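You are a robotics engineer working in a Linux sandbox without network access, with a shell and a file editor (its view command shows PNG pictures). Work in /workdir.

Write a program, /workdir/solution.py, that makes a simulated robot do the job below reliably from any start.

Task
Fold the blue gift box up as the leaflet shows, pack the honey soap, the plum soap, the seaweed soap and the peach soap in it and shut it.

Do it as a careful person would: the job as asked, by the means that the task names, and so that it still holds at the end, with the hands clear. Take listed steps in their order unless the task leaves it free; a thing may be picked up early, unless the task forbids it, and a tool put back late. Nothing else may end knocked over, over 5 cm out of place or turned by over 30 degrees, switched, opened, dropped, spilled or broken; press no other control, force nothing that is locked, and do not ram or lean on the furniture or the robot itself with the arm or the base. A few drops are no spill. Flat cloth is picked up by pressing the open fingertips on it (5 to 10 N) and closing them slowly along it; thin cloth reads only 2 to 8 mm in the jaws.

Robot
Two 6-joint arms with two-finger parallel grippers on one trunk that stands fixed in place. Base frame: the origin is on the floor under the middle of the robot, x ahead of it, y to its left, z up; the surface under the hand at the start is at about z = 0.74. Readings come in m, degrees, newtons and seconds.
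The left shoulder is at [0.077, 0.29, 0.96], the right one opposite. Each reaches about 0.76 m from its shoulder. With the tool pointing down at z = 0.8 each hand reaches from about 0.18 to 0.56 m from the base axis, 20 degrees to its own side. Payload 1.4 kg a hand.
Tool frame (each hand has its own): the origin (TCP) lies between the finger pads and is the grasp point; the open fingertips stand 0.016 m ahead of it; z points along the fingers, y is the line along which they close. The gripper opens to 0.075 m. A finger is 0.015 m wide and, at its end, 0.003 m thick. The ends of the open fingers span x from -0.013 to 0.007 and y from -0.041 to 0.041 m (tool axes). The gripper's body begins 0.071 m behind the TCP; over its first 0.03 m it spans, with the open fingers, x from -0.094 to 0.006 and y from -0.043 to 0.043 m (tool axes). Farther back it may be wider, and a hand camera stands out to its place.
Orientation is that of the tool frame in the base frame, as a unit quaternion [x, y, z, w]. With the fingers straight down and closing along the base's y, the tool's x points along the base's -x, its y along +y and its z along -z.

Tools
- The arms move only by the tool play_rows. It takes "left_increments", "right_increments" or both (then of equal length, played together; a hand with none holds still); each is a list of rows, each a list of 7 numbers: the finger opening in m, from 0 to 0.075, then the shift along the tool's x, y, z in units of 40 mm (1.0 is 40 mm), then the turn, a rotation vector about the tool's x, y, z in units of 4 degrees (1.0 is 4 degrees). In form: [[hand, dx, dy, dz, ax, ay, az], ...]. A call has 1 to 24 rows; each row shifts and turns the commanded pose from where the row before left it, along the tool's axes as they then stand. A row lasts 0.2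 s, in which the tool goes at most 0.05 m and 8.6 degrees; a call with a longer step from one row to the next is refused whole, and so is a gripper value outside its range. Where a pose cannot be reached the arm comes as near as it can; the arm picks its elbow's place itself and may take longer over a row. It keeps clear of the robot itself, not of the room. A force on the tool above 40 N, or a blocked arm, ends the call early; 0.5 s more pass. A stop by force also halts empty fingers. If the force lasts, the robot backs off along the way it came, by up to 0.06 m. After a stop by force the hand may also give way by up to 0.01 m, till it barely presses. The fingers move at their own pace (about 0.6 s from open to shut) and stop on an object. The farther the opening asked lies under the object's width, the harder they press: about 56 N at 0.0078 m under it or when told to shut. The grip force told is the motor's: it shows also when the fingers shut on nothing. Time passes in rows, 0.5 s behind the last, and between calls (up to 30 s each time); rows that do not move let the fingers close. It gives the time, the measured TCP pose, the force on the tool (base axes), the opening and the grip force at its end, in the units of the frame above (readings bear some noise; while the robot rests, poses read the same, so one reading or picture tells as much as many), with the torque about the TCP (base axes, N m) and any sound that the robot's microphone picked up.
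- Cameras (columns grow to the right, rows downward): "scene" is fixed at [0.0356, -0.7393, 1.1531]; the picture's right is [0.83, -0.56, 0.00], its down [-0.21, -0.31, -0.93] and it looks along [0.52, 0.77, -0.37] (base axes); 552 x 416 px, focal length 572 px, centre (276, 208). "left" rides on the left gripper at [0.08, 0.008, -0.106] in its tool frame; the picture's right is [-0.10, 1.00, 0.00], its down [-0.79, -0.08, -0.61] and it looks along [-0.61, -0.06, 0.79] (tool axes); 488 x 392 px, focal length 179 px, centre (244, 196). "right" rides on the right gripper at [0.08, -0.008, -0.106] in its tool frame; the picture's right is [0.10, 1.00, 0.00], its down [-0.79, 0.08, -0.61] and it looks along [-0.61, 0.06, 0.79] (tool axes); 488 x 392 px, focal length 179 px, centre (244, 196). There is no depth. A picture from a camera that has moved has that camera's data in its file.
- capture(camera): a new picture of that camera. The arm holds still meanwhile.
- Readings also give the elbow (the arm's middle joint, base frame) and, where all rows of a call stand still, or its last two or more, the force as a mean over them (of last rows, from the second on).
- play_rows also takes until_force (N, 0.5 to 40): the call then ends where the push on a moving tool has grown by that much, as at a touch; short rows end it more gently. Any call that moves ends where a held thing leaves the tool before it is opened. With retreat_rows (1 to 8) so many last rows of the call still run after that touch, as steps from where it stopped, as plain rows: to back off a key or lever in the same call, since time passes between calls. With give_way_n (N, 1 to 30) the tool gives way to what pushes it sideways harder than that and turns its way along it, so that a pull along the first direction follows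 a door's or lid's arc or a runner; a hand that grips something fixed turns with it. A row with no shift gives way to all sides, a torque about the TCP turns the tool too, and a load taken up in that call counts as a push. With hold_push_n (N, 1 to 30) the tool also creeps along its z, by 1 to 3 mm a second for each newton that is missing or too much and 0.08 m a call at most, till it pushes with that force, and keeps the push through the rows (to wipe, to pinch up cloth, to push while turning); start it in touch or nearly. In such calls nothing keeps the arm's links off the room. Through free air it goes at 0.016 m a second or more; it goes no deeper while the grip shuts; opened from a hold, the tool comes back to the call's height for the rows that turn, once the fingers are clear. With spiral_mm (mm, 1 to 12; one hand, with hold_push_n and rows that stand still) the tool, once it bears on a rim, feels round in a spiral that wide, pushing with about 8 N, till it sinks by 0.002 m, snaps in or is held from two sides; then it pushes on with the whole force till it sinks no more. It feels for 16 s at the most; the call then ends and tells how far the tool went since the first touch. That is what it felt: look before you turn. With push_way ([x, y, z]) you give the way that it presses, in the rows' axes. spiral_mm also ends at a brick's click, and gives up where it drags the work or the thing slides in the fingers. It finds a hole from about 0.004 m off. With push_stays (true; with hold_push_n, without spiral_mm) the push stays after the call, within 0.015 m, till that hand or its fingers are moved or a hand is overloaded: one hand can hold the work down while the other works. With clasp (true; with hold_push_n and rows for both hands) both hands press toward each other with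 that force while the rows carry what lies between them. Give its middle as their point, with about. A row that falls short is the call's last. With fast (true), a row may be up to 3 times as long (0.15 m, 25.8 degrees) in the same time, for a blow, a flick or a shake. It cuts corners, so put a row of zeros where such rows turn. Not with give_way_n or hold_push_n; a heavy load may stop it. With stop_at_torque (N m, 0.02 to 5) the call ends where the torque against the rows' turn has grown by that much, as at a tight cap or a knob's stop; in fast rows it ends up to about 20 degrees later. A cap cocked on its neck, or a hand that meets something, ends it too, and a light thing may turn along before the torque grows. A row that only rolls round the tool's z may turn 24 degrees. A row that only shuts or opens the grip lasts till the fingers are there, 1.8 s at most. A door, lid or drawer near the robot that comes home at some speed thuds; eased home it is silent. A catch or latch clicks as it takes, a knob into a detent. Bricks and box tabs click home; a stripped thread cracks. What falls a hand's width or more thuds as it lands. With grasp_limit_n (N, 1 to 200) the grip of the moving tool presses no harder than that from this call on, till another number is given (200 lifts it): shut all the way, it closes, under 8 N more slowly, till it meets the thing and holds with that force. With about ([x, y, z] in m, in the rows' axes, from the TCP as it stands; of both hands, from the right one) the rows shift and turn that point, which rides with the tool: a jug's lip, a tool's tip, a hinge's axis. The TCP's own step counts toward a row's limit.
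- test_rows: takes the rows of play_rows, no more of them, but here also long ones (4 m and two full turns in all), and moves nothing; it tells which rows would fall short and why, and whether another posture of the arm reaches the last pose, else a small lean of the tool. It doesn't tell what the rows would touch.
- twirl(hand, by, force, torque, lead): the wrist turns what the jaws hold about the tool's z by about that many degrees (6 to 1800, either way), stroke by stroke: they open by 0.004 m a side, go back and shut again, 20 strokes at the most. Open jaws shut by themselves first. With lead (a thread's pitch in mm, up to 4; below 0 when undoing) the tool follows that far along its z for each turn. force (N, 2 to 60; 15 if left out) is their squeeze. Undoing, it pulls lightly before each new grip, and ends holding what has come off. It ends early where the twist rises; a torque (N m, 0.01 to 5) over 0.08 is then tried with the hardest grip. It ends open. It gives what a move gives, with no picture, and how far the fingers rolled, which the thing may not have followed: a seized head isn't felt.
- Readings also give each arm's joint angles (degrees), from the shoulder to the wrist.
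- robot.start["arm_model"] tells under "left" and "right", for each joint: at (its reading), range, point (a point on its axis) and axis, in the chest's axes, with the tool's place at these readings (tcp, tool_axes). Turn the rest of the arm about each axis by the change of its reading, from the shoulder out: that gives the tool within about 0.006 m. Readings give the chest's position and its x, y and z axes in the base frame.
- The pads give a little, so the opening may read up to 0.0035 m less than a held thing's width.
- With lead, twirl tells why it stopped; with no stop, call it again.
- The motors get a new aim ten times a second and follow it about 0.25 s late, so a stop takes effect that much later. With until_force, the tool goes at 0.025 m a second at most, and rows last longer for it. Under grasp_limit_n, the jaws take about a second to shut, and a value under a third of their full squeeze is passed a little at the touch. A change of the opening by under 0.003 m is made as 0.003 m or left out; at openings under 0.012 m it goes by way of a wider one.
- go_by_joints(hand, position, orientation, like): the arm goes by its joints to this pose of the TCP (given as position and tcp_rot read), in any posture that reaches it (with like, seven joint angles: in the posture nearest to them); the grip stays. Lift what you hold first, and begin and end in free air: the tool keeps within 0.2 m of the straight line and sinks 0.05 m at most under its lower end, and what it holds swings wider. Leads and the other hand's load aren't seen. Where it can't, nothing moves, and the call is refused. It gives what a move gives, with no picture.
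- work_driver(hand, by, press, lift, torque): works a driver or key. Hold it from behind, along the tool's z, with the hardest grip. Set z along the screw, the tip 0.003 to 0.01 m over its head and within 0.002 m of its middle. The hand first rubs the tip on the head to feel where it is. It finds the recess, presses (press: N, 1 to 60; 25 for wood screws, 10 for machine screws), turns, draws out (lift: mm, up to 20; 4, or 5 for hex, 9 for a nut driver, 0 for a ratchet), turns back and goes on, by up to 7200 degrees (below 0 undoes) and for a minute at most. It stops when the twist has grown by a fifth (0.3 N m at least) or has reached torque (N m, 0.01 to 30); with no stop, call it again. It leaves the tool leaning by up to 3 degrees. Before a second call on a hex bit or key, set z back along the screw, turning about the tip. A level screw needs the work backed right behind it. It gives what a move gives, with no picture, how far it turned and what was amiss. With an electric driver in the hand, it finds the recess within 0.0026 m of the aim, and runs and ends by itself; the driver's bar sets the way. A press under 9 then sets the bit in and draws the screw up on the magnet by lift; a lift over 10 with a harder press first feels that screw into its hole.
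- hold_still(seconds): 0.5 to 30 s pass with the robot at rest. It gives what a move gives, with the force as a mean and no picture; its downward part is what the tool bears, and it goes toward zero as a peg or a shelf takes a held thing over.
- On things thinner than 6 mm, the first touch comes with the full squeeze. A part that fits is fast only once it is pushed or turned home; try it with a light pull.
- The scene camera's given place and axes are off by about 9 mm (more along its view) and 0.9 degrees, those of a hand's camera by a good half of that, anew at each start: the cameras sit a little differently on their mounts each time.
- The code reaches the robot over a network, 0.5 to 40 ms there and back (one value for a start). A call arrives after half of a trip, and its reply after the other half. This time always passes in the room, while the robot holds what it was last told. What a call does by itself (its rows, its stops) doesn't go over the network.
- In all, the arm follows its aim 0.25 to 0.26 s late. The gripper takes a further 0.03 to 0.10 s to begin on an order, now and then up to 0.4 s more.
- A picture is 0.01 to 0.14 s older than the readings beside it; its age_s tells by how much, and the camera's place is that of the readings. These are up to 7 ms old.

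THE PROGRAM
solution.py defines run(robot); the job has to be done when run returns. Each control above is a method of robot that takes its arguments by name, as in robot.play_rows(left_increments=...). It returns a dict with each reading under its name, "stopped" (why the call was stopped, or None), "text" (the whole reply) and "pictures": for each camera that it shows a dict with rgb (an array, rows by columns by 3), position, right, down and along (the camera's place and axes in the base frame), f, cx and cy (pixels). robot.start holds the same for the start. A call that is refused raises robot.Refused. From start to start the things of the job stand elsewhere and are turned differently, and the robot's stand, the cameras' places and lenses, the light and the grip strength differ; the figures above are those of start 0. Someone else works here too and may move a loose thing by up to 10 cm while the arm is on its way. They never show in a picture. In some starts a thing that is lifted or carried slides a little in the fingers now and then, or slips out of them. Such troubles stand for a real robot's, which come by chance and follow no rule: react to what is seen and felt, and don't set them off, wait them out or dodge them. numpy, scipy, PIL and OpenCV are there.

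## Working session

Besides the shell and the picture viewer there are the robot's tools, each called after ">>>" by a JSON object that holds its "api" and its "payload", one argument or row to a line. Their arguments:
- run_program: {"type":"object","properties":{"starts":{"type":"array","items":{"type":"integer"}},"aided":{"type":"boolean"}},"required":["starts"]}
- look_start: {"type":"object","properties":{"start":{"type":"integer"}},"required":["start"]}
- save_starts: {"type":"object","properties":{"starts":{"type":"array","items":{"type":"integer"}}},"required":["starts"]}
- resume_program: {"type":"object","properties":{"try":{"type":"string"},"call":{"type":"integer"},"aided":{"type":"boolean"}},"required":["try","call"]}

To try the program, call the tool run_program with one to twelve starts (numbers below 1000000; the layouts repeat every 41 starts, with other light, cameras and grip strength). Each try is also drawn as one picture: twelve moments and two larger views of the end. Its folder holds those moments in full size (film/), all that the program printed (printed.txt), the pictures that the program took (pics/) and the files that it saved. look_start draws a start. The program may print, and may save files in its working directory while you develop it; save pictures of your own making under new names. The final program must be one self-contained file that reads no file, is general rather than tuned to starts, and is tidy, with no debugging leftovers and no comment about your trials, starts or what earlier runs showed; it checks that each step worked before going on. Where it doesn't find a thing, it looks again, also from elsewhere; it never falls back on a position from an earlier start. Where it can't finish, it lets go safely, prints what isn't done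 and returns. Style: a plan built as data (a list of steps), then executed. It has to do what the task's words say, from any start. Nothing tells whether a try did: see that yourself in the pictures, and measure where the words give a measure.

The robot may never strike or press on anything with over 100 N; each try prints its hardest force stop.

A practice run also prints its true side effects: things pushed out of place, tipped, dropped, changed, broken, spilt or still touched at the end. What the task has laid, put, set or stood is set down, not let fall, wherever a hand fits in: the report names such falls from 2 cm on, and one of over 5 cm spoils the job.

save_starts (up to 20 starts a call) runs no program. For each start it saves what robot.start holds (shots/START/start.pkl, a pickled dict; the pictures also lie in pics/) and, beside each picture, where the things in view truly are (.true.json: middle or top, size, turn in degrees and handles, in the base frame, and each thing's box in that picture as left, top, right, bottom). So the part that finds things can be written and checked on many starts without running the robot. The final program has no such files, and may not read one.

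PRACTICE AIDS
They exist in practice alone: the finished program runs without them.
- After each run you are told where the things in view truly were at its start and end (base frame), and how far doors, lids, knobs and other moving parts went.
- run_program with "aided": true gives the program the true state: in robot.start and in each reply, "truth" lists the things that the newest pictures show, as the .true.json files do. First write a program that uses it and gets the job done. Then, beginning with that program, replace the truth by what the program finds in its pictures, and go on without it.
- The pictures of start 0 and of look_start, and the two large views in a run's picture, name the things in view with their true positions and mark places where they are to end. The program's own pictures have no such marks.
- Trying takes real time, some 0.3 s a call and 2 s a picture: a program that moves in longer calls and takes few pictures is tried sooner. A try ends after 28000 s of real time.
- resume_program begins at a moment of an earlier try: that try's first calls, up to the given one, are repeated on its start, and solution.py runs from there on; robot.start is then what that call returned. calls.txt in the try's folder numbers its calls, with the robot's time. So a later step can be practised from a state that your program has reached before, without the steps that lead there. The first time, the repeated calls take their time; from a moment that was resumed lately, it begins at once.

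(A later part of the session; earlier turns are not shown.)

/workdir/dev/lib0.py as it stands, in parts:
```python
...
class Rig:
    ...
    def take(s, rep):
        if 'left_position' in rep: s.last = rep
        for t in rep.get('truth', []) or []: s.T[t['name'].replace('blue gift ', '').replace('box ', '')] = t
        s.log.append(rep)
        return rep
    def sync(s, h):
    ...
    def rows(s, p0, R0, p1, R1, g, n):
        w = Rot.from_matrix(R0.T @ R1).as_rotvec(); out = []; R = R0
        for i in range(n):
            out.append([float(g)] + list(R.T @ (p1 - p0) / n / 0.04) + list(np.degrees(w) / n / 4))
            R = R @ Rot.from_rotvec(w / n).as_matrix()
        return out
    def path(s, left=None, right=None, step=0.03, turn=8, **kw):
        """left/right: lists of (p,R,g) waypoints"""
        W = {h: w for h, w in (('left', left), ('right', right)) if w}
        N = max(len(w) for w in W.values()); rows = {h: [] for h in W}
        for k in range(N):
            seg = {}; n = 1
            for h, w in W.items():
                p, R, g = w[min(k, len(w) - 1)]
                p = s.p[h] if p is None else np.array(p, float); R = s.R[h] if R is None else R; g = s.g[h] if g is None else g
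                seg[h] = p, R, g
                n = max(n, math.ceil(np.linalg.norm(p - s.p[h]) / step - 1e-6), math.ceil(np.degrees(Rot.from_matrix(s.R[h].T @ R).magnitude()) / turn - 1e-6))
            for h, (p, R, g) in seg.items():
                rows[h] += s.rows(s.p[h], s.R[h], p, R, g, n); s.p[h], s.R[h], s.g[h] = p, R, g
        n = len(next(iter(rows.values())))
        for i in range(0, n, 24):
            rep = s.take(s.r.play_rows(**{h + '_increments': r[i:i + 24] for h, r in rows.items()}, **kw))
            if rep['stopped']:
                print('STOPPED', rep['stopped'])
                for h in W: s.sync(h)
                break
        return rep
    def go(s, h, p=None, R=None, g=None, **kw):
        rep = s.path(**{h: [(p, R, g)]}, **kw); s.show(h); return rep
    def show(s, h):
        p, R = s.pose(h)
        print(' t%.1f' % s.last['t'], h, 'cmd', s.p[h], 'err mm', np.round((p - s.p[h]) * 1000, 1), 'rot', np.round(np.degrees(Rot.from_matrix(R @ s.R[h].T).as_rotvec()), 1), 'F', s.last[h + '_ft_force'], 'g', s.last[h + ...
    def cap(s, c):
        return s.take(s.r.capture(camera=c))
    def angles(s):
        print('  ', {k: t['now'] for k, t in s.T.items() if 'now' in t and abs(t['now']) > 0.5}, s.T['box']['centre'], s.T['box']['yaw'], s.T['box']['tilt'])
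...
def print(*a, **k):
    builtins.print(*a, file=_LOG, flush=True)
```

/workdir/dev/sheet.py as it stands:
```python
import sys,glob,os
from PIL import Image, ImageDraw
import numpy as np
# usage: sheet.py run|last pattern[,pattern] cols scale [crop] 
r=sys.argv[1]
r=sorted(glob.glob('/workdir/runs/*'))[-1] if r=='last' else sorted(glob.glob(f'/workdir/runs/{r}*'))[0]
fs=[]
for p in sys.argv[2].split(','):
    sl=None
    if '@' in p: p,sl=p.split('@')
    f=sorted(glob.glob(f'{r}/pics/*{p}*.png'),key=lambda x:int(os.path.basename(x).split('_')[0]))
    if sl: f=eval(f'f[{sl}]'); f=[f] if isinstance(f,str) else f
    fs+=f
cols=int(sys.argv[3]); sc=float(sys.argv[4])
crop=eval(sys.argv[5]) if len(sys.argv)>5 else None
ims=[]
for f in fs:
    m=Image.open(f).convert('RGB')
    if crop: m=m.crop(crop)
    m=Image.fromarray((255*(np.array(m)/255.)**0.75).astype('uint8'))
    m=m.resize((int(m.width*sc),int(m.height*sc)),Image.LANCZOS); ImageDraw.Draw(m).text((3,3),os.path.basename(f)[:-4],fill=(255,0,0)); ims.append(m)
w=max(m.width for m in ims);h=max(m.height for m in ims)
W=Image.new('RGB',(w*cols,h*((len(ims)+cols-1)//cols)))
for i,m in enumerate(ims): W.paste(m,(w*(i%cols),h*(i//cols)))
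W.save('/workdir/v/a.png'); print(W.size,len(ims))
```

View /workdir/v/a.png

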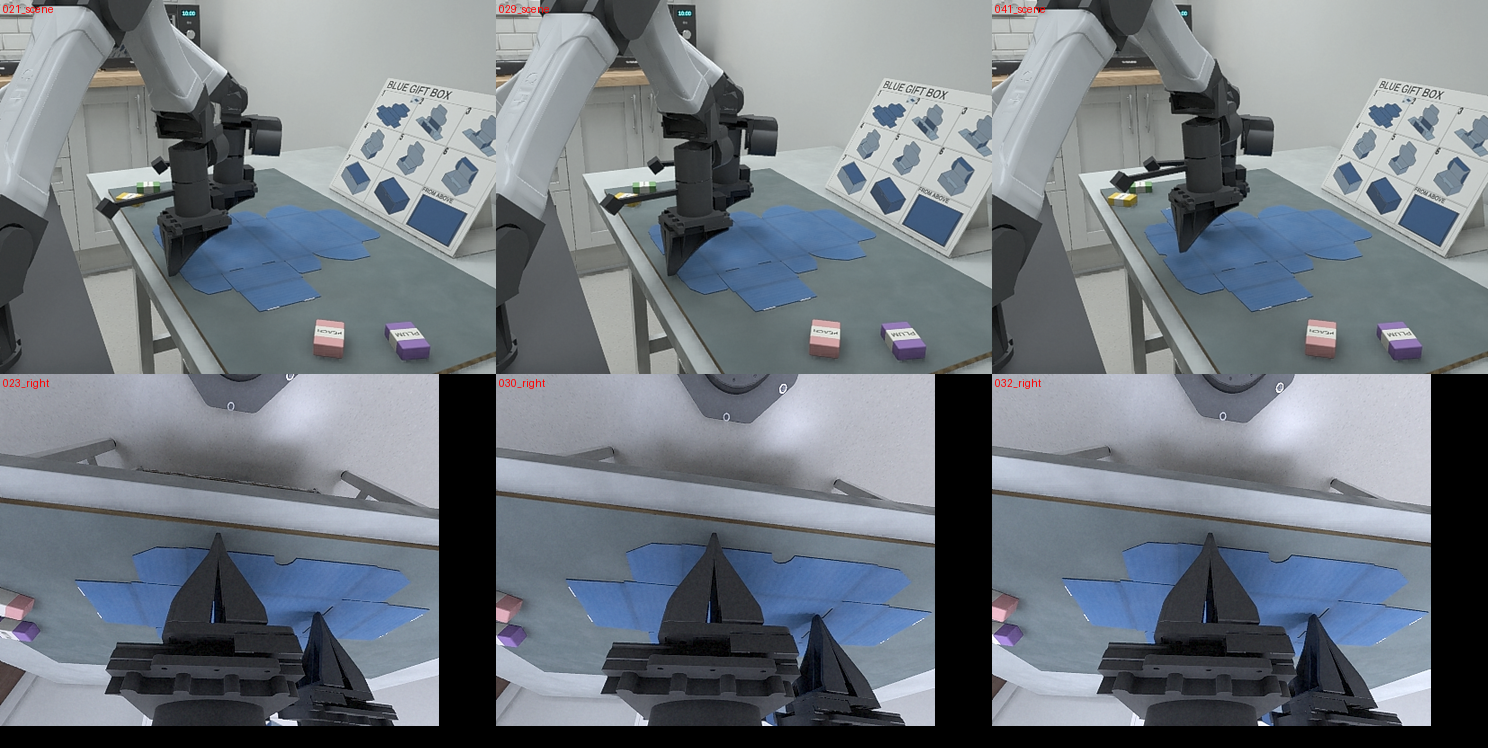

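```bash
cd /workdir; cat > dev/kin.py <<'E'
import numpy as np, pickle
from scipy.spatial.transform import Rotation as Rot
from scipy.optimize import least_squares
np.set_printoptions(precision=3, suppress=True, linewidth=160)
DOWN = np.array([[-1., 0, 0], [0, 1, 0], [0, 0, -1]])
def rx(d): return Rot.from_euler('x', d, degrees=True).as_matrix()
def ry(d): return Rot.from_euler('y', d, degrees=True).as_matrix()
def rz(d): return Rot.from_euler('z', d, degrees=True).as_matrix()
def V(*a): return np.array(a, float)
M = pickle.load(open('/workdir/shots/0/start.pkl','rb'))['arm_model']
IDX=[0,1,3,4,5,6]
def rod(a,t):
    K=np.array([[0,-a[2],a[1]],[a[2],0,-a[0]],[-a[1],a[0],0]]); return np.eye(3)+np.sin(t)*K+(1-np.cos(t))*K@K
def fk(h,q,full=False):
    m=M[h]; R=np.eye(3); t=V(0,0,0.96); pts=[];ax=[]
    for i,a in zip(IDX,q):
        A=np.array(m['axis'][i]); A=A/np.linalg.norm(A); P=np.array(m['point'][i]); pts.append(R@P+t); ax.append(R@A)
        r=rod(A,np.radians(a-m['at'][i])); t=t+R@(P-r@P); R=R@r
    p=R@m['tcp']+t; Rt=R@np.array(m['tool_axes']).T
    return (p,Rt,np.array(pts),np.array(ax)) if full else (p,Rt)
def ik(h,p,R,q0=None):
    rng=np.array(M[h]['range'])[IDX]; q=np.array(q0 if q0 is not None else [25,35,85,55,90,25.],float)
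    for it in range(80):
        a,B,pts,ax=fk(h,q,True); e=np.r_[p-a,0.2*Rot.from_matrix(R@B.T).as_rotvec()]
        if np.linalg.norm(e)<2e-5: break
        J=np.r_[np.cross(ax,a-pts).T,0.2*ax.T]
        d=np.degrees(np.linalg.solve(J.T@J+1e-4*np.eye(6),J.T@e)); d*=min(1,15/abs(d).max()); q=np.clip(q+d,rng[:,0],rng[:,1])
    return q,np.linalg.norm(e),np.min(np.minimum(q-rng[:,0],rng[:,1]-q))
if __name__=='__main__':
    for h in M: print(fk(h,np.array(M[h]['at'])[IDX]))
    print(fk('left',[26.2, 49.2, 79.3, 51.5, 89.7, 26.3]))
    for yaw in (-90,-45,0,45,90,135):
      for t in (0,30,50):
        print(yaw,t,[ (lambda r:(np.round(r[0]).astype(int).tolist() if r[1]<1e-3 else None))(ik('right',V(x,-0.03,0.77),ry(-t)@rz(yaw)@DOWN)) for x in (0.2,0.3,0.45,0.55)])
E
python3 dev/kin.py
```

```text
(array([0.31 , 0.124, 0.961]), array([[-1.   ,  0.002,  0.002],
       [ 0.002,  1.   , -0.009],
       [-0.002, -0.009, -1.   ]]))
(array([ 0.297, -0.152,  1.022]), array([[-1.   , -0.002, -0.003],
       [-0.002,  1.   ,  0.007],
       [ 0.003,  0.007, -1.   ]]))
(array([0.418, 0.101, 0.787]), array([[-1.   , -0.002, -0.002],
       [-0.002,  1.   , -0.005],
       [ 0.002, -0.005, -1.   ]]))
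-90 0 [None, None, None, None]
-90 30 [None, None, None, [29, 51, 88, 14, 104, 116]]
-90 50 [None, None, None, [32, 50, 107, -22, 114, 112]]
-45 0 [[54, 24, 129, 27, 90, 99], [41, 35, 110, 35, 90, 86], [30, 59, 64, 57, 90, 75], None]
-45 30 [[71, 17, 143, 9, 118, 113], [52, 24, 133, 4, 113, 93], [36, 40, 105, 10, 107, 77], [29, 55, 75, 22, 104, 70]]
-45 50 [None, [61, 26, 144, -21, 132, 94], [40, 38, 123, -23, 120, 74], [32, 49, 99, -14, 114, 67]]
0 0 [[56, 29, 120, 31, 90, 56], [44, 40, 101, 39, 90, 44], [32, 68, 48, 65, 90, 32], None]
0 30 [[71, 21, 134, 14, 118, 68], [54, 27, 125, 9, 114, 50], [38, 44, 96, 16, 108, 34], [31, 61, 63, 30, 105, 28]]
0 50 [[81, 25, 138, 7, 139, 77], [62, 28, 136, -13, 133, 51], [43, 40, 115, -16, 121, 31], [35, 52, 91, -7, 116, 24]]
45 0 [[60, 33, 114, 33, 90, 15], [48, 42, 96, 41, 90, 3], [36, 70, 42, 67, 90, -9], None]
45 30 [[74, 27, 127, 18, 119, 27], [59, 32, 119, 13, 115, 10], [42, 47, 91, 18, 110, -7], [35, 64, 58, 32, 107, -14]]
45 50 [[84, 31, 130, 12, 140, 35], [66, 33, 129, -8, 135, 11], [47, 44, 110, -13, 124, -11], [38, 55, 86, -5, 118, -18]]
90 0 [[66, 32, 115, 33, 90, -24], [53, 41, 99, 40, 90, -37], [39, 64, 55, 61, 90, -51], None]
90 30 [[80, 31, 125, 18, 119, -12], [63, 34, 119, 12, 117, -30], [46, 47, 95, 16, 111, -48], [38, 62, 66, 28, 108, -56]]
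90 50 [[88, 38, 125, 14, 140, -4], [70, 39, 126, -7, 136, -29], [50, 47, 110, -15, 126, -52], [41, 58, 88, -8, 120, -61]]
135 0 [[70, 28, 122, 30, 90, -65], [55, 36, 108, 36, 90, -80], [40, 55, 72, 53, 90, -95], None]
135 30 [[84, 32, 128, 16, 120, -52], [67, 34, 125, 8, 117, -71], [47, 45, 104, 9, 111, -92], [38, 57, 79, 19, 108, -101]]
135 50 [[91, 42, 127, 13, 140, -43], [73, 42, 130, -11, 137, -71], [51, 49, 116, -21, 127, -96], [41, 58, 96, -15, 120, -106]]
```

```bash
cd /workdir; cat >> dev/lib0.py <<'E'
def tip(p, R, g=None): return (np.array(p, float) - 0.016 * R[:, 2], R, g)
E
cat > dev/e1.py <<'E'
def run(robot):
    g = Rig(robot)
    g.path(left=[(V(0.47, 0.11, 0.80), DOWN, 0.0), (V(0.47, 0.11, 0.745), DOWN, 0.0)], right=[(V(0.47, -0.03, 0.80), DOWN, 0.0), (V(0.47, -0.03, 0.745), DOWN, 0.0)])
    g.show('left'); g.show('right')
    g.path(left=[(V(0.385, 0.11, 0.745), DOWN, 0.0)], right=[(V(0.385, -0.03, 0.745), DOWN, 0.0)], step=0.01)
    g.show('left'); g.show('right')
    g.cap('scene'); g.angles()
    xh = g.T['box']['centre'][0] - 0.056
    R = ry(-45) @ rz(90) @ DOWN
    y = -0.02
    g.path(right=[(V(0.385, -0.03, 0.85), DOWN, 0), tip((xh - 0.08, y, 0.80), R), tip((xh - 0.08, y, 0.725), R), tip((xh - 0.04, y, 0.725), R)])
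    g.show('right'); g.cap('scene'); g.angles()
    def arc(a, r=0.04): return tip((xh - r * np.cos(np.radians(a)), y, 0.75 + r * np.sin(np.radians(a))), ry(-45 + max(0, a - 45) * 0.4) @ rz(90) @ DOWN)
    for top in (30, 60, 90, 120, 150):
        g.path(right=[arc(a) for a in range(0, top + 1, 10)], step=0.01); g.show('right'); g.cap('scene'); print('pushed', top); g.angles()
        g.path(right=[arc(a) for a in range(top, -21, -10)], step=0.01); g.cap('scene'); print('released'); g.angles()
    g.take(robot.hold_still(seconds=20)); g.cap('scene'); g.angles()
E
cat dev/lib0.py dev/e1.py > solution.py
```

```text
(no output)
```

>>> {"api": "run_program", "payload": {
  "starts": [1],
  "aided": true
}}

```text
start 1: the program ran to its end; ended at 57 s after 27 calls; force stops 1, the hardest at 42 N; side effects: gift box is still touched; picture: runs/005_start1/film.png
truly, at the start (base frame, m): blue gift box middle [0.444, 0.04, 0.75], turned -90.0 degrees; honey soap middle [0.33, 0.335, 0.758], turned -41.0 degrees; blue gift box inside top [0.448, 0.04, 0.751], turned -90.0 degrees; plum soap middle [0.526, -0.326, 0.758], turned 73.0 degrees; seaweed soap middle [0.388, 0.405, 0.758], turned 166.0 degrees; peach soap middle [0.44, -0.282, 0.758], turned 54.0 degrees; blue gift box left front ear middle [0.36, 0.158, 0.75], turned to -0.0 degrees (shut 90.0, open 0.0); blue gift box left wall top middle [0.444, 0.198, 0.75], turned to -0.0 degrees (shut 90.0, open 0.0); blue gift box left inner wall middle [0.444, 0.23, 0.75], turned to -0.0 degrees (shut 90.0, open 0.0); blue gift box left outer wall middle [0.444, 0.166, 0.75], turned to 0.0 degrees (shut 90.0, open 0.0); blue gift box front wall middle [0.358, 0.04, 0.75], turned to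 0.0 degrees (shut 90.0, open 0.0); blue gift box right front ear middle [0.36, -0.078, 0.75], turned to -0.0 degrees (shut 90.0, open 0.0); blue gift box left back ear middle [0.528, 0.158, 0.75], turned to 0.0 degrees (shut 90.0, open 0.0); blue gift box right outer wall middle [0.444, -0.086, 0.75], turned to 0.0 degrees (shut 90.0, open 0.0); blue gift box back wall middle [0.53, 0.04, 0.75], turned to -0.0 degrees (shut 90.0, open 0.0); blue gift box right wall top middle [0.444, -0.118, 0.75], turned to -0.0 degrees (shut 90.0, open 0.0)
truly, at the end (base frame, m): blue gift box middle [0.418, 0.039, 0.75], turned -91.0 degrees; honey soap middle [0.33, 0.335, 0.758], turned -41.0 degrees; blue gift box inside top [0.422, 0.039, 0.751], turned -91.0 degrees; plum soap middle [0.526, -0.326, 0.758], turned 73.0 degrees; seaweed soap middle [0.388, 0.405, 0.758], turned 166.0 degrees; peach soap middle [0.44, -0.282, 0.758], turned 54.0 degrees; blue gift box left outer wall middle [0.419, 0.165, 0.75], turned to 0.0 degrees (shut 90.0, open 0.0); blue gift box left back ear middle [0.503, 0.157, 0.75], turned to 0.0 degrees (shut 90.0, open 0.0); blue gift box left wall top middle [0.419, 0.198, 0.75], turned to -0.0 degrees (shut 90.0, open 0.0); blue gift box back wall middle [0.504, 0.038, 0.75], turned to 0.0 degrees (shut 90.0, open 0.0); blue gift box left front ear middle [0.335, 0.158, 0.75], turned to 0.0 degrees (shut 90.0, open 0.0); blue gift box left inner wall middle [0.42, 0.229, 0.75], turned to -0.0 degrees (shut 90.0, open 0.0); gift box work board middle [0.528, 0.04, 0.744], turned -90.0 degrees; blue gift box right front ear middle [0.332, -0.078, 0.75], turned to 0.0 degrees (shut 90.0, open 0.0); blue gift box right outer wall middle [0.417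, -0.087, 0.75], turned to 0.0 degrees (shut 90.0, open 0.0); blue gift box front wall middle [0.332, 0.04, 0.75], turned to 0.0 degrees (shut 90.0, open 0.0)
truly, parts that move: blue gift box left front ear turns from 90 (shut) to 0 (open) degrees: -0 at the start, -0 to -0 on the way, 0 at the end; blue gift box left wall top turns from 90 (shut) to 0 (open) degrees: -0 at the start, -0 to -0 on the way, -0 at the end; blue gift box left inner wall turns from 90 (shut) to 0 (open) degrees: -0 at the start, -0 to -0 on the way, -0 at the end; blue gift box left outer wall turns from 90 (shut) to 0 (open) degrees: 0 at the start, 0 to 0 on the way, 0 at the end; blue gift box front wall turns from 90 (shut) to 0 (open) degrees: 0 at the start, 0 to 0 on the way, 0 at the end; blue gift box right front ear turns from 90 (shut) to 0 (open) degrees: -0 at the start, -0 to -0 on the way, 0 at the end; blue gift box left back ear turns from 90 (shut) to 0 (open) degrees: 0 at the start, 0 to 0 on the way, 0 at the end; blue gift box right outer wall turns from 90 (shut) to 0 (open) degrees: 0 at the start, 0 to 0.1 on the way, 0 at the end
```

```bash
cd /workdir; d=$(ls -d runs/* | tail -1); cut -d'q' -f1 $d/log.txt; python3 dev/sheet.py last scene@1: 4 1 "(40,100,400,360)"
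```

```text
STOPPED stopped in row 12 (right hand): the force on the tool passed its limit at 42 N (the readings are from after the stop); the commanded pose is now the measured one
 t3.1 left cmd [0.4714 0.1104 0.7694] err mm [0. 0. 0.] rot [0. 0. 0.] F [4.2, -1.2, -0.8] g 0.0 
 t3.1 right cmd [ 0.4717 -0.0284  0.7687] err mm [0. 0. 0.] rot [0. 0. 0.] F [-7.0, -3.6, 1.2] g 0.0 
 t5.5 left cmd [0.385 0.11  0.745] err mm [48.1 -6.  23.2] rot [-2.3 -9.2  0.6] F [6.6, 0.2, 8.1] g 0.0 
 t5.5 right cmd [ 0.385 -0.03   0.745] err mm [43.8  5.8 22.5] rot [ 2.5 -8.8 -0.9] F [6.4, 0.2, 6.0] g 0.0 
   {} [0.419, 0.039, 0.75] -91.0 0
 t7.2 right cmd [ 0.3117 -0.02    0.7363] err mm [ 66.9 -17.  105. ] rot [ 31.4  30.7 -76.4] F [-2.7, -5.6, -1.0] g 0.0 
   {} [0.419, 0.039, 0.75] -91.0 0
 t9.0 right cmd [ 0.317  -0.02    0.7813] err mm [ 58.5 -41.5  91.6] rot [ 31.2  30.8 -74.7] F [4.1, 3.5, -0.2] g 0.0 
pushed 30
   {} [0.419, 0.039, 0.75] -91.0 0
released
   {} [0.418, 0.039, 0.75] -91.0 0
 t13.0 right cmd [ 0.3329 -0.02    0.7971] err mm [ 46.2 -63.5  78.9] rot [ 30.6  30.6 -74.9] F [2.7, 1.2, 1.2] g 0.0 
pushed 60
   {} [0.418, 0.039, 0.75] -91.0 0
released
   {} [0.418, 0.039, 0.75] -91.0 0
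 t18.1 right cmd [ 0.3557 -0.02    0.8043] err mm [ 28.5 -83.9  62.9] rot [ 30.5  30.7 -74.9] F [2.5, 1.7, 0.5] g 0.0 
pushed 90
   {} [0.418, 0.039, 0.75] -91.0 0
released
   {} [0.418, 0.039, 0.75] -91.0 0
 t24.5 right cmd [ 0.3789 -0.02    0.8001] err mm [  9.7 -97.9  53. ] rot [ 31.5  30.2 -74.3] F [-0.5, 0.5, 1.4] g 0.0 
pushed 120
   {} [0.418, 0.039, 0.75] -91.0 0
released
   {} [0.418, 0.039, 0.75] -91.0 0
 t32.1 right cmd [ 0.3968 -0.02    0.786 ] err mm [  -6.2 -103.5   45.3] rot [ 30.9  30.3 -74.5] F [0.9, -0.4, 1.4] g 0.0 
pushed 150
   {} [0.418, 0.039, 0.75] -91.0 0
released
   {} [0.418, 0.039, 0.75] -91.0 0
   {} [0.418, 0.039, 0.75] -91.0 0
(1440, 1040) 13
```

View /workdir/v/a.png

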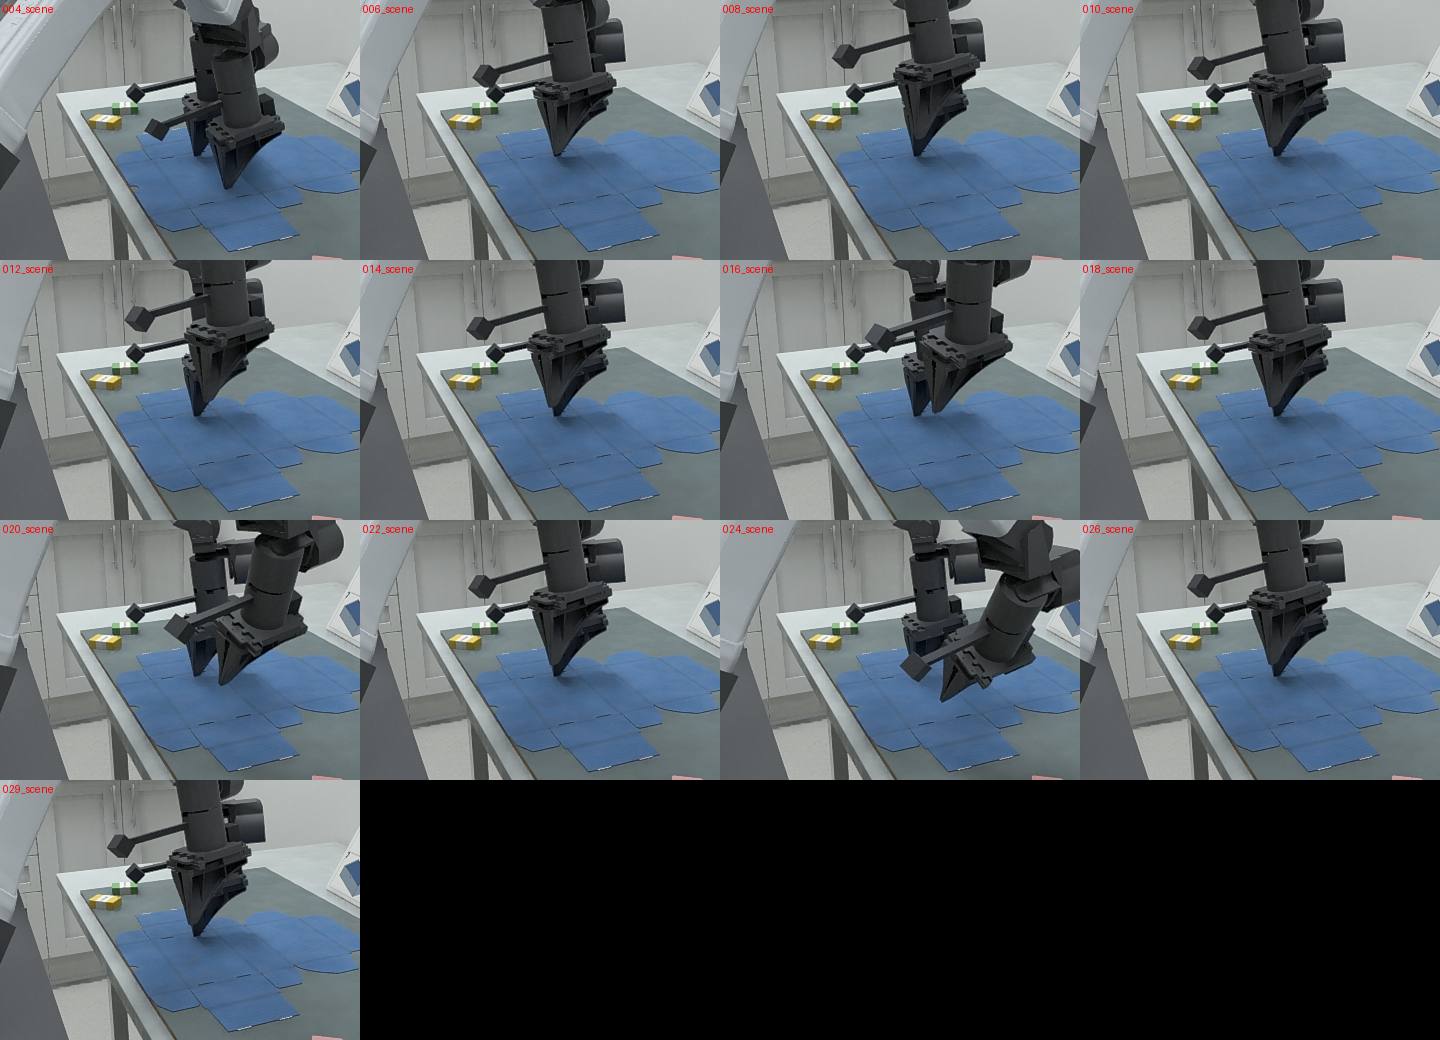

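```bash
cd /workdir; python3 - <<'E'
s=open('dev/lib0.py').read()
s=s.replace("        s.log.append(rep)\n","""        for l in rep['text'].split('\\n'):
            if not l.startswith(('t:', 'left_', 'right_', 'chest', 'taken', 'left joints allow', 'right joints allow')): print('   NOTE', l)
""")
open('dev/lib0.py','w').write(s)
E
cat > dev/e1.py <<'E'
def run(robot):
    g = Rig(robot)
    g.path(left=[(V(0.47, 0.11, 0.78), DOWN, 0.0)], right=[(V(0.47, -0.03, 0.78), DOWN, 0.0)])
    g.path(left=[(V(0.47, 0.11, 0.755), DOWN, 0.0)], right=[(V(0.47, -0.03, 0.755), DOWN, 0.0)], step=0.005)
    g.show('left'); g.show('right')
    g.path(left=[(V(0.355, 0.11, 0.755), DOWN, 0.0)], right=[(V(0.355, -0.03, 0.755), DOWN, 0.0)], step=0.01)
    g.show('left'); g.show('right')
    g.path(left=[(V(0.385, 0.11, 0.755), DOWN, 0.0)], right=[(V(0.385, -0.03, 0.755), DOWN, 0.0)], step=0.01)
    g.show('left'); g.show('right')
    g.cap('scene'); g.angles()
    xh = g.T['box']['centre'][0] - 0.056
    R = ry(-45) @ rz(90) @ DOWN
    y = -0.02
    g.go('right', V(0.385, -0.03, 0.85))
    g.go('right', V(0.3, -0.1, 0.85), rz(90) @ DOWN)
    g.cap('scene')
    for t in (15, 30, 45):
        p, R, _ = tip((xh - 0.08, y, 0.80), ry(-t) @ rz(90) @ DOWN)
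        print(robot.test_rows(right_increments=g.rows(g.p['right'], g.R['right'], p, R, 0, 4))['text'])
    g.go('right', p, R)
    g.cap('scene')
E
cat dev/lib0.py dev/e1.py > solution.py
```

```text
(no output)
```

>>> {"api": "run_program", "payload": {
  "starts": [1],
  "aided": true
}}

```text
start 1: the program ran to its end; ended at 14 s after 13 calls; force stops 0; side effects: gift box is still touched; picture: runs/006_start1/film.png
truly, at the start (base frame, m): blue gift box middle [0.444, 0.04, 0.75], turned -90.0 degrees; honey soap middle [0.33, 0.335, 0.758], turned -41.0 degrees; blue gift box inside top [0.448, 0.04, 0.751], turned -90.0 degrees; plum soap middle [0.526, -0.326, 0.758], turned 73.0 degrees; seaweed soap middle [0.388, 0.405, 0.758], turned 166.0 degrees; peach soap middle [0.44, -0.282, 0.758], turned 54.0 degrees; blue gift box left front ear middle [0.36, 0.158, 0.75], turned to -0.0 degrees (shut 90.0, open 0.0); blue gift box left wall top middle [0.444, 0.198, 0.75], turned to -0.0 degrees (shut 90.0, open 0.0); blue gift box left inner wall middle [0.444, 0.23, 0.75], turned to -0.0 degrees (shut 90.0, open 0.0); blue gift box left outer wall middle [0.444, 0.166, 0.75], turned to 0.0 degrees (shut 90.0, open 0.0); blue gift box front wall middle [0.358, 0.04, 0.75], turned to 0.0 degrees (shut 90.0, open 0.0); blue gift box right front ear middle [0.36, -0.078, 0.75], turned to -0.0 degrees (shut 90.0, open 0.0); blue gift box left back ear middle [0.528, 0.158, 0.75], turned to 0.0 degrees (shut 90.0, open 0.0); blue gift box right outer wall middle [0.444, -0.086, 0.75], turned to 0.0 degrees (shut 90.0, open 0.0); blue gift box back wall middle [0.53, 0.04, 0.75], turned to -0.0 degrees (shut 90.0, open 0.0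); blue gift box right wall top middle [0.444, -0.118, 0.75], turned to -0.0 degrees (shut 90.0, open 0.0)
truly, at the end (base frame, m): blue gift box middle [0.41, 0.039, 0.75], turned -89.0 degrees; honey soap middle [0.33, 0.335, 0.758], turned -41.0 degrees; blue gift box inside top [0.414, 0.039, 0.751], turned -89.0 degrees; plum soap middle [0.526, -0.326, 0.758], turned 73.0 degrees; seaweed soap middle [0.388, 0.405, 0.758], turned 166.0 degrees; peach soap middle [0.44, -0.282, 0.758], turned 54.0 degrees; blue gift box left outer wall middle [0.408, 0.165, 0.75], turned to 0.0 degrees (shut 90.0, open 0.0); blue gift box left back ear middle [0.493, 0.159, 0.75], turned to 0.0 degrees (shut 90.0, open 0.0); blue gift box left wall top middle [0.408, 0.198, 0.75], turned to 0.0 degrees (shut 90.0, open 0.0); blue gift box front wall middle [0.324, 0.038, 0.75], turned to 0.0 degrees (shut 90.0, open 0.0); blue gift box right front ear middle [0.327, -0.08, 0.75], turned to 0.0 degrees (shut 90.0, open 0.0); blue gift box back wall middle [0.496, 0.041, 0.75], turned to 0.0 degrees (shut 90.0, open 0.0); blue gift box left front ear middle [0.324, 0.156, 0.75], turned to 0.0 degrees (shut 90.0, open 0.0); blue gift box left inner wall middle [0.407, 0.23, 0.75], turned to 0.0 degrees (shut 90.0, open 0.0); gift box work board middle [0.528, 0.04, 0.744], turned -90.0 degrees; blue gift box right outer wall middle [0.412, -0.087, 0.75], turned to 0.0 degrees (shut 90.0, open 0.0)
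truly, parts that move: blue gift box left front ear turns from 90 (shut) to 0 (open) degrees: -0 at the start, -0 to -0 on the way, 0 at the end; blue gift box left wall top turns from 90 (shut) to 0 (open) degrees: -0 at the start, -0 to -0 on the way, 0 at the end; blue gift box left inner wall turns from 90 (shut) to 0 (open) degrees: -0 at the start, -0 to -0 on the way, 0 at the end; blue gift box left outer wall turns from 90 (shut) to 0 (open) degrees: 0 at the start, 0 to 0 on the way, 0 at the end; blue gift box front wall turns from 90 (shut) to 0 (open) degrees: 0 at the start, 0 to 0 on the way, 0 at the end; blue gift box right front ear turns from 90 (shut) to 0 (open) degrees: -0 at the start, -0 to -0 on the way, 0 at the end; blue gift box left back ear turns from 90 (shut) to 0 (open) degrees: 0 at the start, 0 to 0 on the way, 0 at the end; blue gift box right outer wall turns from 90 (shut) to 0 (open) degrees: 0 at the start, 0 to 0 on the way, 0 at the end
```

```bash
cd /workdir; d=$(ls -d runs/* | tail -1); cat $d/log.txt; python3 dev/sheet.py last scene@1: 3 0.8
```

```text
 t4.4 left cmd [0.47  0.11  0.755] err mm [ 1.5 -0.1 11.9] rot [-0.3 -0.5  0.2] F [-1.4, -0.3, 3.0] g 0.0 q [22.6, 61.3, 0.0, 60.8, 57.3, 89.9, 22.8]
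 t4.4 right cmd [ 0.47  -0.03   0.755] err mm [ 0.5  0.9 13.4] rot [ 0.1 -0.3 -0.1] F [1.9, 1.9, 4.1] g 0.0 q [30.8, 76.0, 0.0, 31.2, 72.5, 90.0, 30.9]
   NOTE left hand out of reach, approached as far as the arm can: row 8 (row 8: the arm would meet the other arm; short by 0.004 m and 0.0 degrees)
 t6.5 left cmd [0.355 0.11  0.755] err mm [67.7 -4.9 13.2] rot [-1.5 -5.4  0.5] F [4.8, -0.9, 2.5] g 0.0 q [26.0, 46.5, 0.0, 88.2, 39.8, 91.0, 26.3]
 t6.5 right cmd [ 0.355 -0.03   0.755] err mm [64.2  5.4 13.4] rot [ 1.7 -5.2 -0.5] F [5.0, 1.2, 3.7] g 0.0 q [34.8, 54.6, 0.0, 72.9, 47.3, 91.5, 35.2]
 t7.7 left cmd [0.385 0.11  0.755] err mm [40.6 -2.1 11.3] rot [-0.1 -0.3  0. ] F [-6.6, 2.0, 4.4] g 0.0 q [25.1, 51.8, 0.0, 79.4, 48.5, 90.0, 25.1]
 t7.7 right cmd [ 0.385 -0.03   0.755] err mm [37.8  3.1 13. ] rot [ 0.6 -0.2  0.1] F [-8.2, -3.2, 2.9] g 0.0 q [33.8, 60.3, 0.0, 62.5, 56.7, 89.6, 33.7]
   {} [0.41, 0.039, 0.75] -89.0 0
 t9.1 right cmd [ 0.385 -0.03   0.85 ] err mm [37.1 -0.6 -2.1] rot [ 0.1  0.6 -0.1] F [-8.0, -4.7, -1.2] g 0.0 q [33.4, 55.5, 0.0, 53.2, 71.7, 89.6, 33.5]
 t12.0 right cmd [ 0.3  -0.1   0.85] err mm [39.4 -0.2 -1.3] rot [-0.1  0.2 -0.5] F [3.4, 2.4, -0.2] g 0.0 q [41.0, 27.7, 0.0, 100.7, 51.9, 90.0, -48.5]
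every row is in reach
every row is in reach
every row is in reach
 t13.9 right cmd [ 0.2627 -0.02    0.8113] err mm [37.4  2.5  2.1] rot [0.1 0.1 0.3] F [0.3, 1.2, 1.8] g 0.0 q [69.3, 30.4, 0.0, 121.2, 8.7, 131.2, -28.4]
(1323, 332) 3
```

```bash
cd /workdir; python3 - <<'E'
s=open('dev/lib0.py').read()
s=s.replace("            if rep['stopped']:\n","            if rep['stopped'] or 'out of reach' in rep['text']:\n")
open('dev/lib0.py','w').write(s)
E
cat > dev/e1.py <<'E'
def run(robot):
    g = Rig(robot)
    RL = rx(-20) @ DOWN; RR = rx(20) @ DOWN
    def both(x, z, **k):
        g.path(left=[tip((x, 0.115, z), RL, 0.0)], right=[tip((x, -0.03, z), RR, 0.0)], **k); g.show('left'); g.show('right')
    both(0.48, 0.765); both(0.48, 0.739, step=0.005)
    both(0.36, 0.739, step=0.01); both(0.39, 0.739, step=0.01)
    g.cap('scene'); g.angles()
    xh = g.T['box']['centre'][0] - 0.056
    R = ry(-45) @ rz(90) @ DOWN
    y = -0.02
    g.go('left', g.p['left'] - V(0, 0, 0.008))
    g.path(right=[(V(0.385, -0.05, 0.85), RR, 0), (V(0.3, -0.1, 0.85), rz(90) @ DOWN, 0), tip((xh - 0.08, y, 0.80), R), tip((xh - 0.08, y, 0.725), R), tip((xh - 0.04, y, 0.725), R)])
    g.show('right'); g.cap('scene'); g.angles()
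    def arc(a, r=0.04): return tip((xh - r * np.cos(np.radians(a)), y, 0.75 + r * np.sin(np.radians(a))), rx(max(0, a - 45) * 0.3) @ ry(-45 + max(0, a - 45) * 0.2) @ rz(90) @ DOWN)
    for top in (30, 60, 90, 120, 150):
        g.path(right=[arc(a) for a in range(0, top + 1, 10)], step=0.01); g.show('right'); g.cap('scene'); print('pushed', top); g.angles()
        g.path(right=[arc(a) for a in range(top, -21, -10)], step=0.01); g.cap('scene'); print('released'); g.angles()
    g.take(robot.hold_still(seconds=20)); g.cap('scene'); g.angles()
E
sed -i 's/RL = rx(-20) @ DOWN; RR = rx(20) @ DOWN/RL = rx(-20) @ DOWN; RR = rx(20) @ DOWN; print(RL[:,2], RR[:,2])/' dev/e1.py
python3 -c "
from dev.kin import *
print((rx(-20)@DOWN)[:,2])"
cat dev/lib0.py dev/e1.py > solution.py
```

```text
[ 0.    -0.342 -0.94 ]
```

>>> {"api": "run_program", "payload": {
  "starts": [1],
  "aided": true
}}

```text
start 1: the program ran to its end; ended at 54 s after 30 calls; force stops 0; side effects: gift box is still touched; picture: runs/007_start1/film.png
truly, at the start (base frame, m): blue gift box middle [0.444, 0.04, 0.75], turned -90.0 degrees; honey soap middle [0.33, 0.335, 0.758], turned -41.0 degrees; blue gift box inside top [0.448, 0.04, 0.751], turned -90.0 degrees; plum soap middle [0.526, -0.326, 0.758], turned 73.0 degrees; seaweed soap middle [0.388, 0.405, 0.758], turned 166.0 degrees; peach soap middle [0.44, -0.282, 0.758], turned 54.0 degrees; blue gift box left front ear middle [0.36, 0.158, 0.75], turned to -0.0 degrees (shut 90.0, open 0.0); blue gift box left wall top middle [0.444, 0.198, 0.75], turned to -0.0 degrees (shut 90.0, open 0.0); blue gift box left inner wall middle [0.444, 0.23, 0.75], turned to -0.0 degrees (shut 90.0, open 0.0); blue gift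 box left outer wall middle [0.444, 0.166, 0.75], turned to 0.0 degrees (shut 90.0, open 0.0); blue gift box front wall middle [0.358, 0.04, 0.75], turned to 0.0 degrees (shut 90.0, open 0.0); blue gift box right front ear middle [0.36, -0.078, 0.75], turned to -0.0 degrees (shut 90.0, open 0.0); blue gift box left back ear middle [0.528, 0.158, 0.75], turned to 0.0 degrees (shut 90.0, open 0.0); blue gift box right outer wall middle [0.444, -0.086, 0.75], turned to 0.0 degrees (shut 90.0, open 0.0); blue gift box back wall middle [0.53, 0.04, 0.75], turned to -0.0 degrees (shut 90.0, open 0.0); blue gift box right wall top middle [0.444, -0.118, 0.75], turned to -0.0 degrees (shut 90.0, open 0.0)
truly, at the end (base frame, m): blue gift box middle [0.382, 0.041, 0.75], turned -89.0 degrees; honey soap middle [0.33, 0.335, 0.758], turned -41.0 degrees; blue gift box inside top [0.386, 0.041, 0.751], turned -89.0 degrees; plum soap middle [0.526, -0.326, 0.758], turned 73.0 degrees; seaweed soap middle [0.388, 0.405, 0.758], turned 166.0 degrees; peach soap middle [0.44, -0.282, 0.758], turned 54.0 degrees; blue gift box left outer wall middle [0.38, 0.167, 0.75], turned to 0.0 degrees (shut 90.0, open 0.0); blue gift box front wall middle [0.297, 0.039, 0.75], turned to 0.1 degrees (shut 90.0, open 0.0); blue gift box right front ear middle [0.3, -0.079, 0.75], turned to 0.0 degrees (shut 90.0, open 0.0); blue gift box left back ear middle [0.465, 0.16, 0.75], turned to 0.0 degrees (shut 90.0, open 0.0); blue gift box left wall top middle [0.38, 0.199, 0.75], turned to 0.0 degrees (shut 90.0, open 0.0); blue gift box left front ear middle [0.296, 0.157, 0.75], turned to 0.0 degrees (shut 90.0, open 0.0); blue gift box back wall middle [0.468, 0.042, 0.75], turned to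 0.0 degrees (shut 90.0, open 0.0); blue gift box left inner wall middle [0.379, 0.231, 0.75], turned to -0.0 degrees (shut 90.0, open 0.0); blue gift box right outer wall middle [0.384, -0.085, 0.75], turned to -0.0 degrees (shut 90.0, open 0.0); blue gift box right wall top middle [0.385, -0.118, 0.75], turned to 0.0 degrees (shut 90.0, open 0.0)
truly, parts that move: blue gift box left front ear turns from 90 (shut) to 0 (open) degrees: -0 at the start, -0 to -0 on the way, 0 at the end; blue gift box left wall top turns from 90 (shut) to 0 (open) degrees: -0 at the start, -0 to -0 on the way, 0 at the end; blue gift box left inner wall turns from 90 (shut) to 0 (open) degrees: -0 at the start, -0 to -0 on the way, -0 at the end; blue gift box left outer wall turns from 90 (shut) to 0 (open) degrees: 0 at the start, 0 to 0 on the way, 0 at the end; blue gift box front wall turns from 90 (shut) to 0 (open) degrees: 0 at the start, 0 to 0.1 on the way, 0.1 at the end; blue gift box right front ear turns from 90 (shut) to 0 (open) degrees: -0 at the start, -0 to -0 on the way, 0 at the end; blue gift box left back ear turns from 90 (shut) to 0 (open) degrees: 0 at the start, 0 to 0 on the way, 0 at the end; blue gift box right outer wall turns from 90 (shut) to 0 (open) degrees: 0 at the start, 0 to 0 on the way, -0 at the end
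```

```bash
cd /workdir; d=$(ls -d runs/* | tail -1); cut -d'q' -f1 $d/log.txt; python3 dev/sheet.py last scene@1: 4 1 "(40,100,400,360)"
```

```text
[ 0.     -0.342  -0.9397] [ 0.      0.342  -0.9397]
 t2.7 left cmd [0.48   0.1205 0.78  ] err mm [-1.9  0.3  0.2] rot [ 0.3 -0.2  0.2] F [-6.4, 1.5, 0.5] g 0.0 
 t2.7 right cmd [ 0.48   -0.0355  0.78  ] err mm [-0.6  0.5  1.5] rot [-0.3 -0.  -0.5] F [-10.8, -3.8, 1.2] g 0.0 
 t4.5 left cmd [0.48   0.1205 0.754 ] err mm [ 0.7 -0.8 14.7] rot [-0.1 -0.3  0.1] F [-3.0, 1.7, 5.1] g 0.0 
 t4.5 right cmd [ 0.48   -0.0355  0.754 ] err mm [ 0.3 -0.  14.6] rot [ 0.   0.1 -0.1] F [-1.2, -1.3, 4.8] g 0.0 
 t7.4 left cmd [0.36   0.1205 0.754 ] err mm [34.3 -6.1 17.2] rot [-2.4 -6.7  1.1] F [6.9, 1.5, 5.5] g 0.0 
 t7.4 right cmd [ 0.36   -0.0355  0.754 ] err mm [30.1  7.1 14.3] rot [ 2.5 -5.9 -0.9] F [3.3, 0.2, 3.0] g 0.0 
 t8.6 left cmd [0.39   0.1205 0.754 ] err mm [ 6.3 -4.5 14.7] rot [-1.3 -1.6  0.6] F [-3.3, 1.5, 6.9] g 0.0 
 t8.6 right cmd [ 0.39   -0.0355  0.754 ] err mm [ 2.9  5.3 14.2] rot [ 1.9 -0.3 -0.2] F [-3.8, -2.0, 6.0] g 0.0 
   {} [0.382, 0.041, 0.75] -89.0 0
 t9.3 left cmd [0.39   0.1205 0.746 ] err mm [ 6.1 -5.  22.1] rot [-1.6 -1.2  0.4] F [-3.4, 2.5, 10.6] g 0.0 
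   NOTE right hand out of reach, approached as far as the arm can: row 21 (row 21: the arm would meet the robot's body; short by 0.005 m and 2.0 degrees)
STOPPED None
 t14.1 right cmd [ 0.2468 -0.0354  0.8193] err mm [0. 0. 0.] rot [0. 0. 0.] F [0.0, 1.0, 1.1] g 0.0 
   {} [0.382, 0.041, 0.75] -89.0 0
   NOTE right hand out of reach, approached as far as the arm can: row 5 (row 5: the arm would meet the robot's body; short by 0.01 m and 1.0 degrees)
STOPPED None
 t15.7 right cmd [ 0.262  -0.0289  0.7882] err mm [0. 0. 0.] rot [0. 0. 0.] F [0.0, -1.0, 0.7] g 0.0 
pushed 30
   {} [0.382, 0.041, 0.75] -89.0 0
   NOTE right hand out of reach, approached as far as the arm can: row 4 (row 4: the arm would meet the robot's body; short by 0.007 m and 0.0 degrees)
STOPPED None
released
   {} [0.382, 0.041, 0.75] -89.0 0
   NOTE right hand out of reach, approached as far as the arm can: row 1 (row 1: the arm would meet the robot's body; short by 0.006 m and 0.0 degrees)
STOPPED None
 t17.8 right cmd [ 0.2792 -0.0206  0.7826] err mm [0. 0. 0.] rot [0. 0. 0.] F [0.2, -1.0, 0.1] g 0.0 
pushed 60
   {} [0.382, 0.041, 0.75] -89.0 0
   NOTE right hand out of reach, approached as far as the arm can: row 7 (row 7: the arm would meet the robot's body; short by 0.008 m and 0.0 degrees)
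STOPPED None
released
   {} [0.382, 0.041, 0.75] -89.0 0
   NOTE right hand out of reach, approached as far as the arm can: row 1 (row 1: the arm would meet the robot's body; short by 0.007 m and 0.0 degrees)
STOPPED None
 t20.6 right cmd [ 0.2838 -0.022   0.7822] err mm [0. 0. 0.] rot [0. 0. 0.] F [-0.1, -0.8, 0.5] g 0.0 
pushed 90
   {} [0.382, 0.041, 0.75] -89.0 0
   NOTE right hand out of reach, approached as far as the arm can: row 11 (row 11: the arm would meet the robot's body; short by 0.006 m and 0.0 degrees)
STOPPED None
released
   {} [0.382, 0.041, 0.75] -89.0 0
   NOTE right hand out of reach, approached as far as the arm can: row 1 (row 1: the arm would meet the robot's body; short by 0.007 m and 0.0 degrees)
STOPPED None
 t24.1 right cmd [ 0.2811 -0.0208  0.7816] err mm [0. 0. 0.] rot [0. 0. 0.] F [1.1, -1.9, 1.6] g 0.0 
pushed 120
   {} [0.382, 0.041, 0.75] -89.0 0
   NOTE right hand out of reach, approached as far as the arm can: row 16 (row 16: the arm would meet the robot's body; short by 0.007 m and 0.0 degrees)
STOPPED None
released
   {} [0.382, 0.041, 0.75] -89.0 0
   NOTE right hand out of reach, approached as far as the arm can: row 1 (row 1: the arm would meet the robot's body; short by 0.008 m and 0.0 degrees)
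STOPPED None
 t28.7 right cmd [ 0.2815 -0.0201  0.7831] err mm [0. 0. 0.] rot [0. 0. 0.] F [0.1, -0.6, 1.2] g 0.0 
pushed 150
   {} [0.382, 0.041, 0.75] -89.0 0
   NOTE right hand out of reach, approached as far as the arm can: row 21 (row 21: the arm would meet the robot's body; short by 0.007 m and 0.0 degrees)
STOPPED None
released
   {} [0.382, 0.041, 0.75] -89.0 0
   {} [0.382, 0.041, 0.75] -89.0 0
(1440, 1040) 13
```

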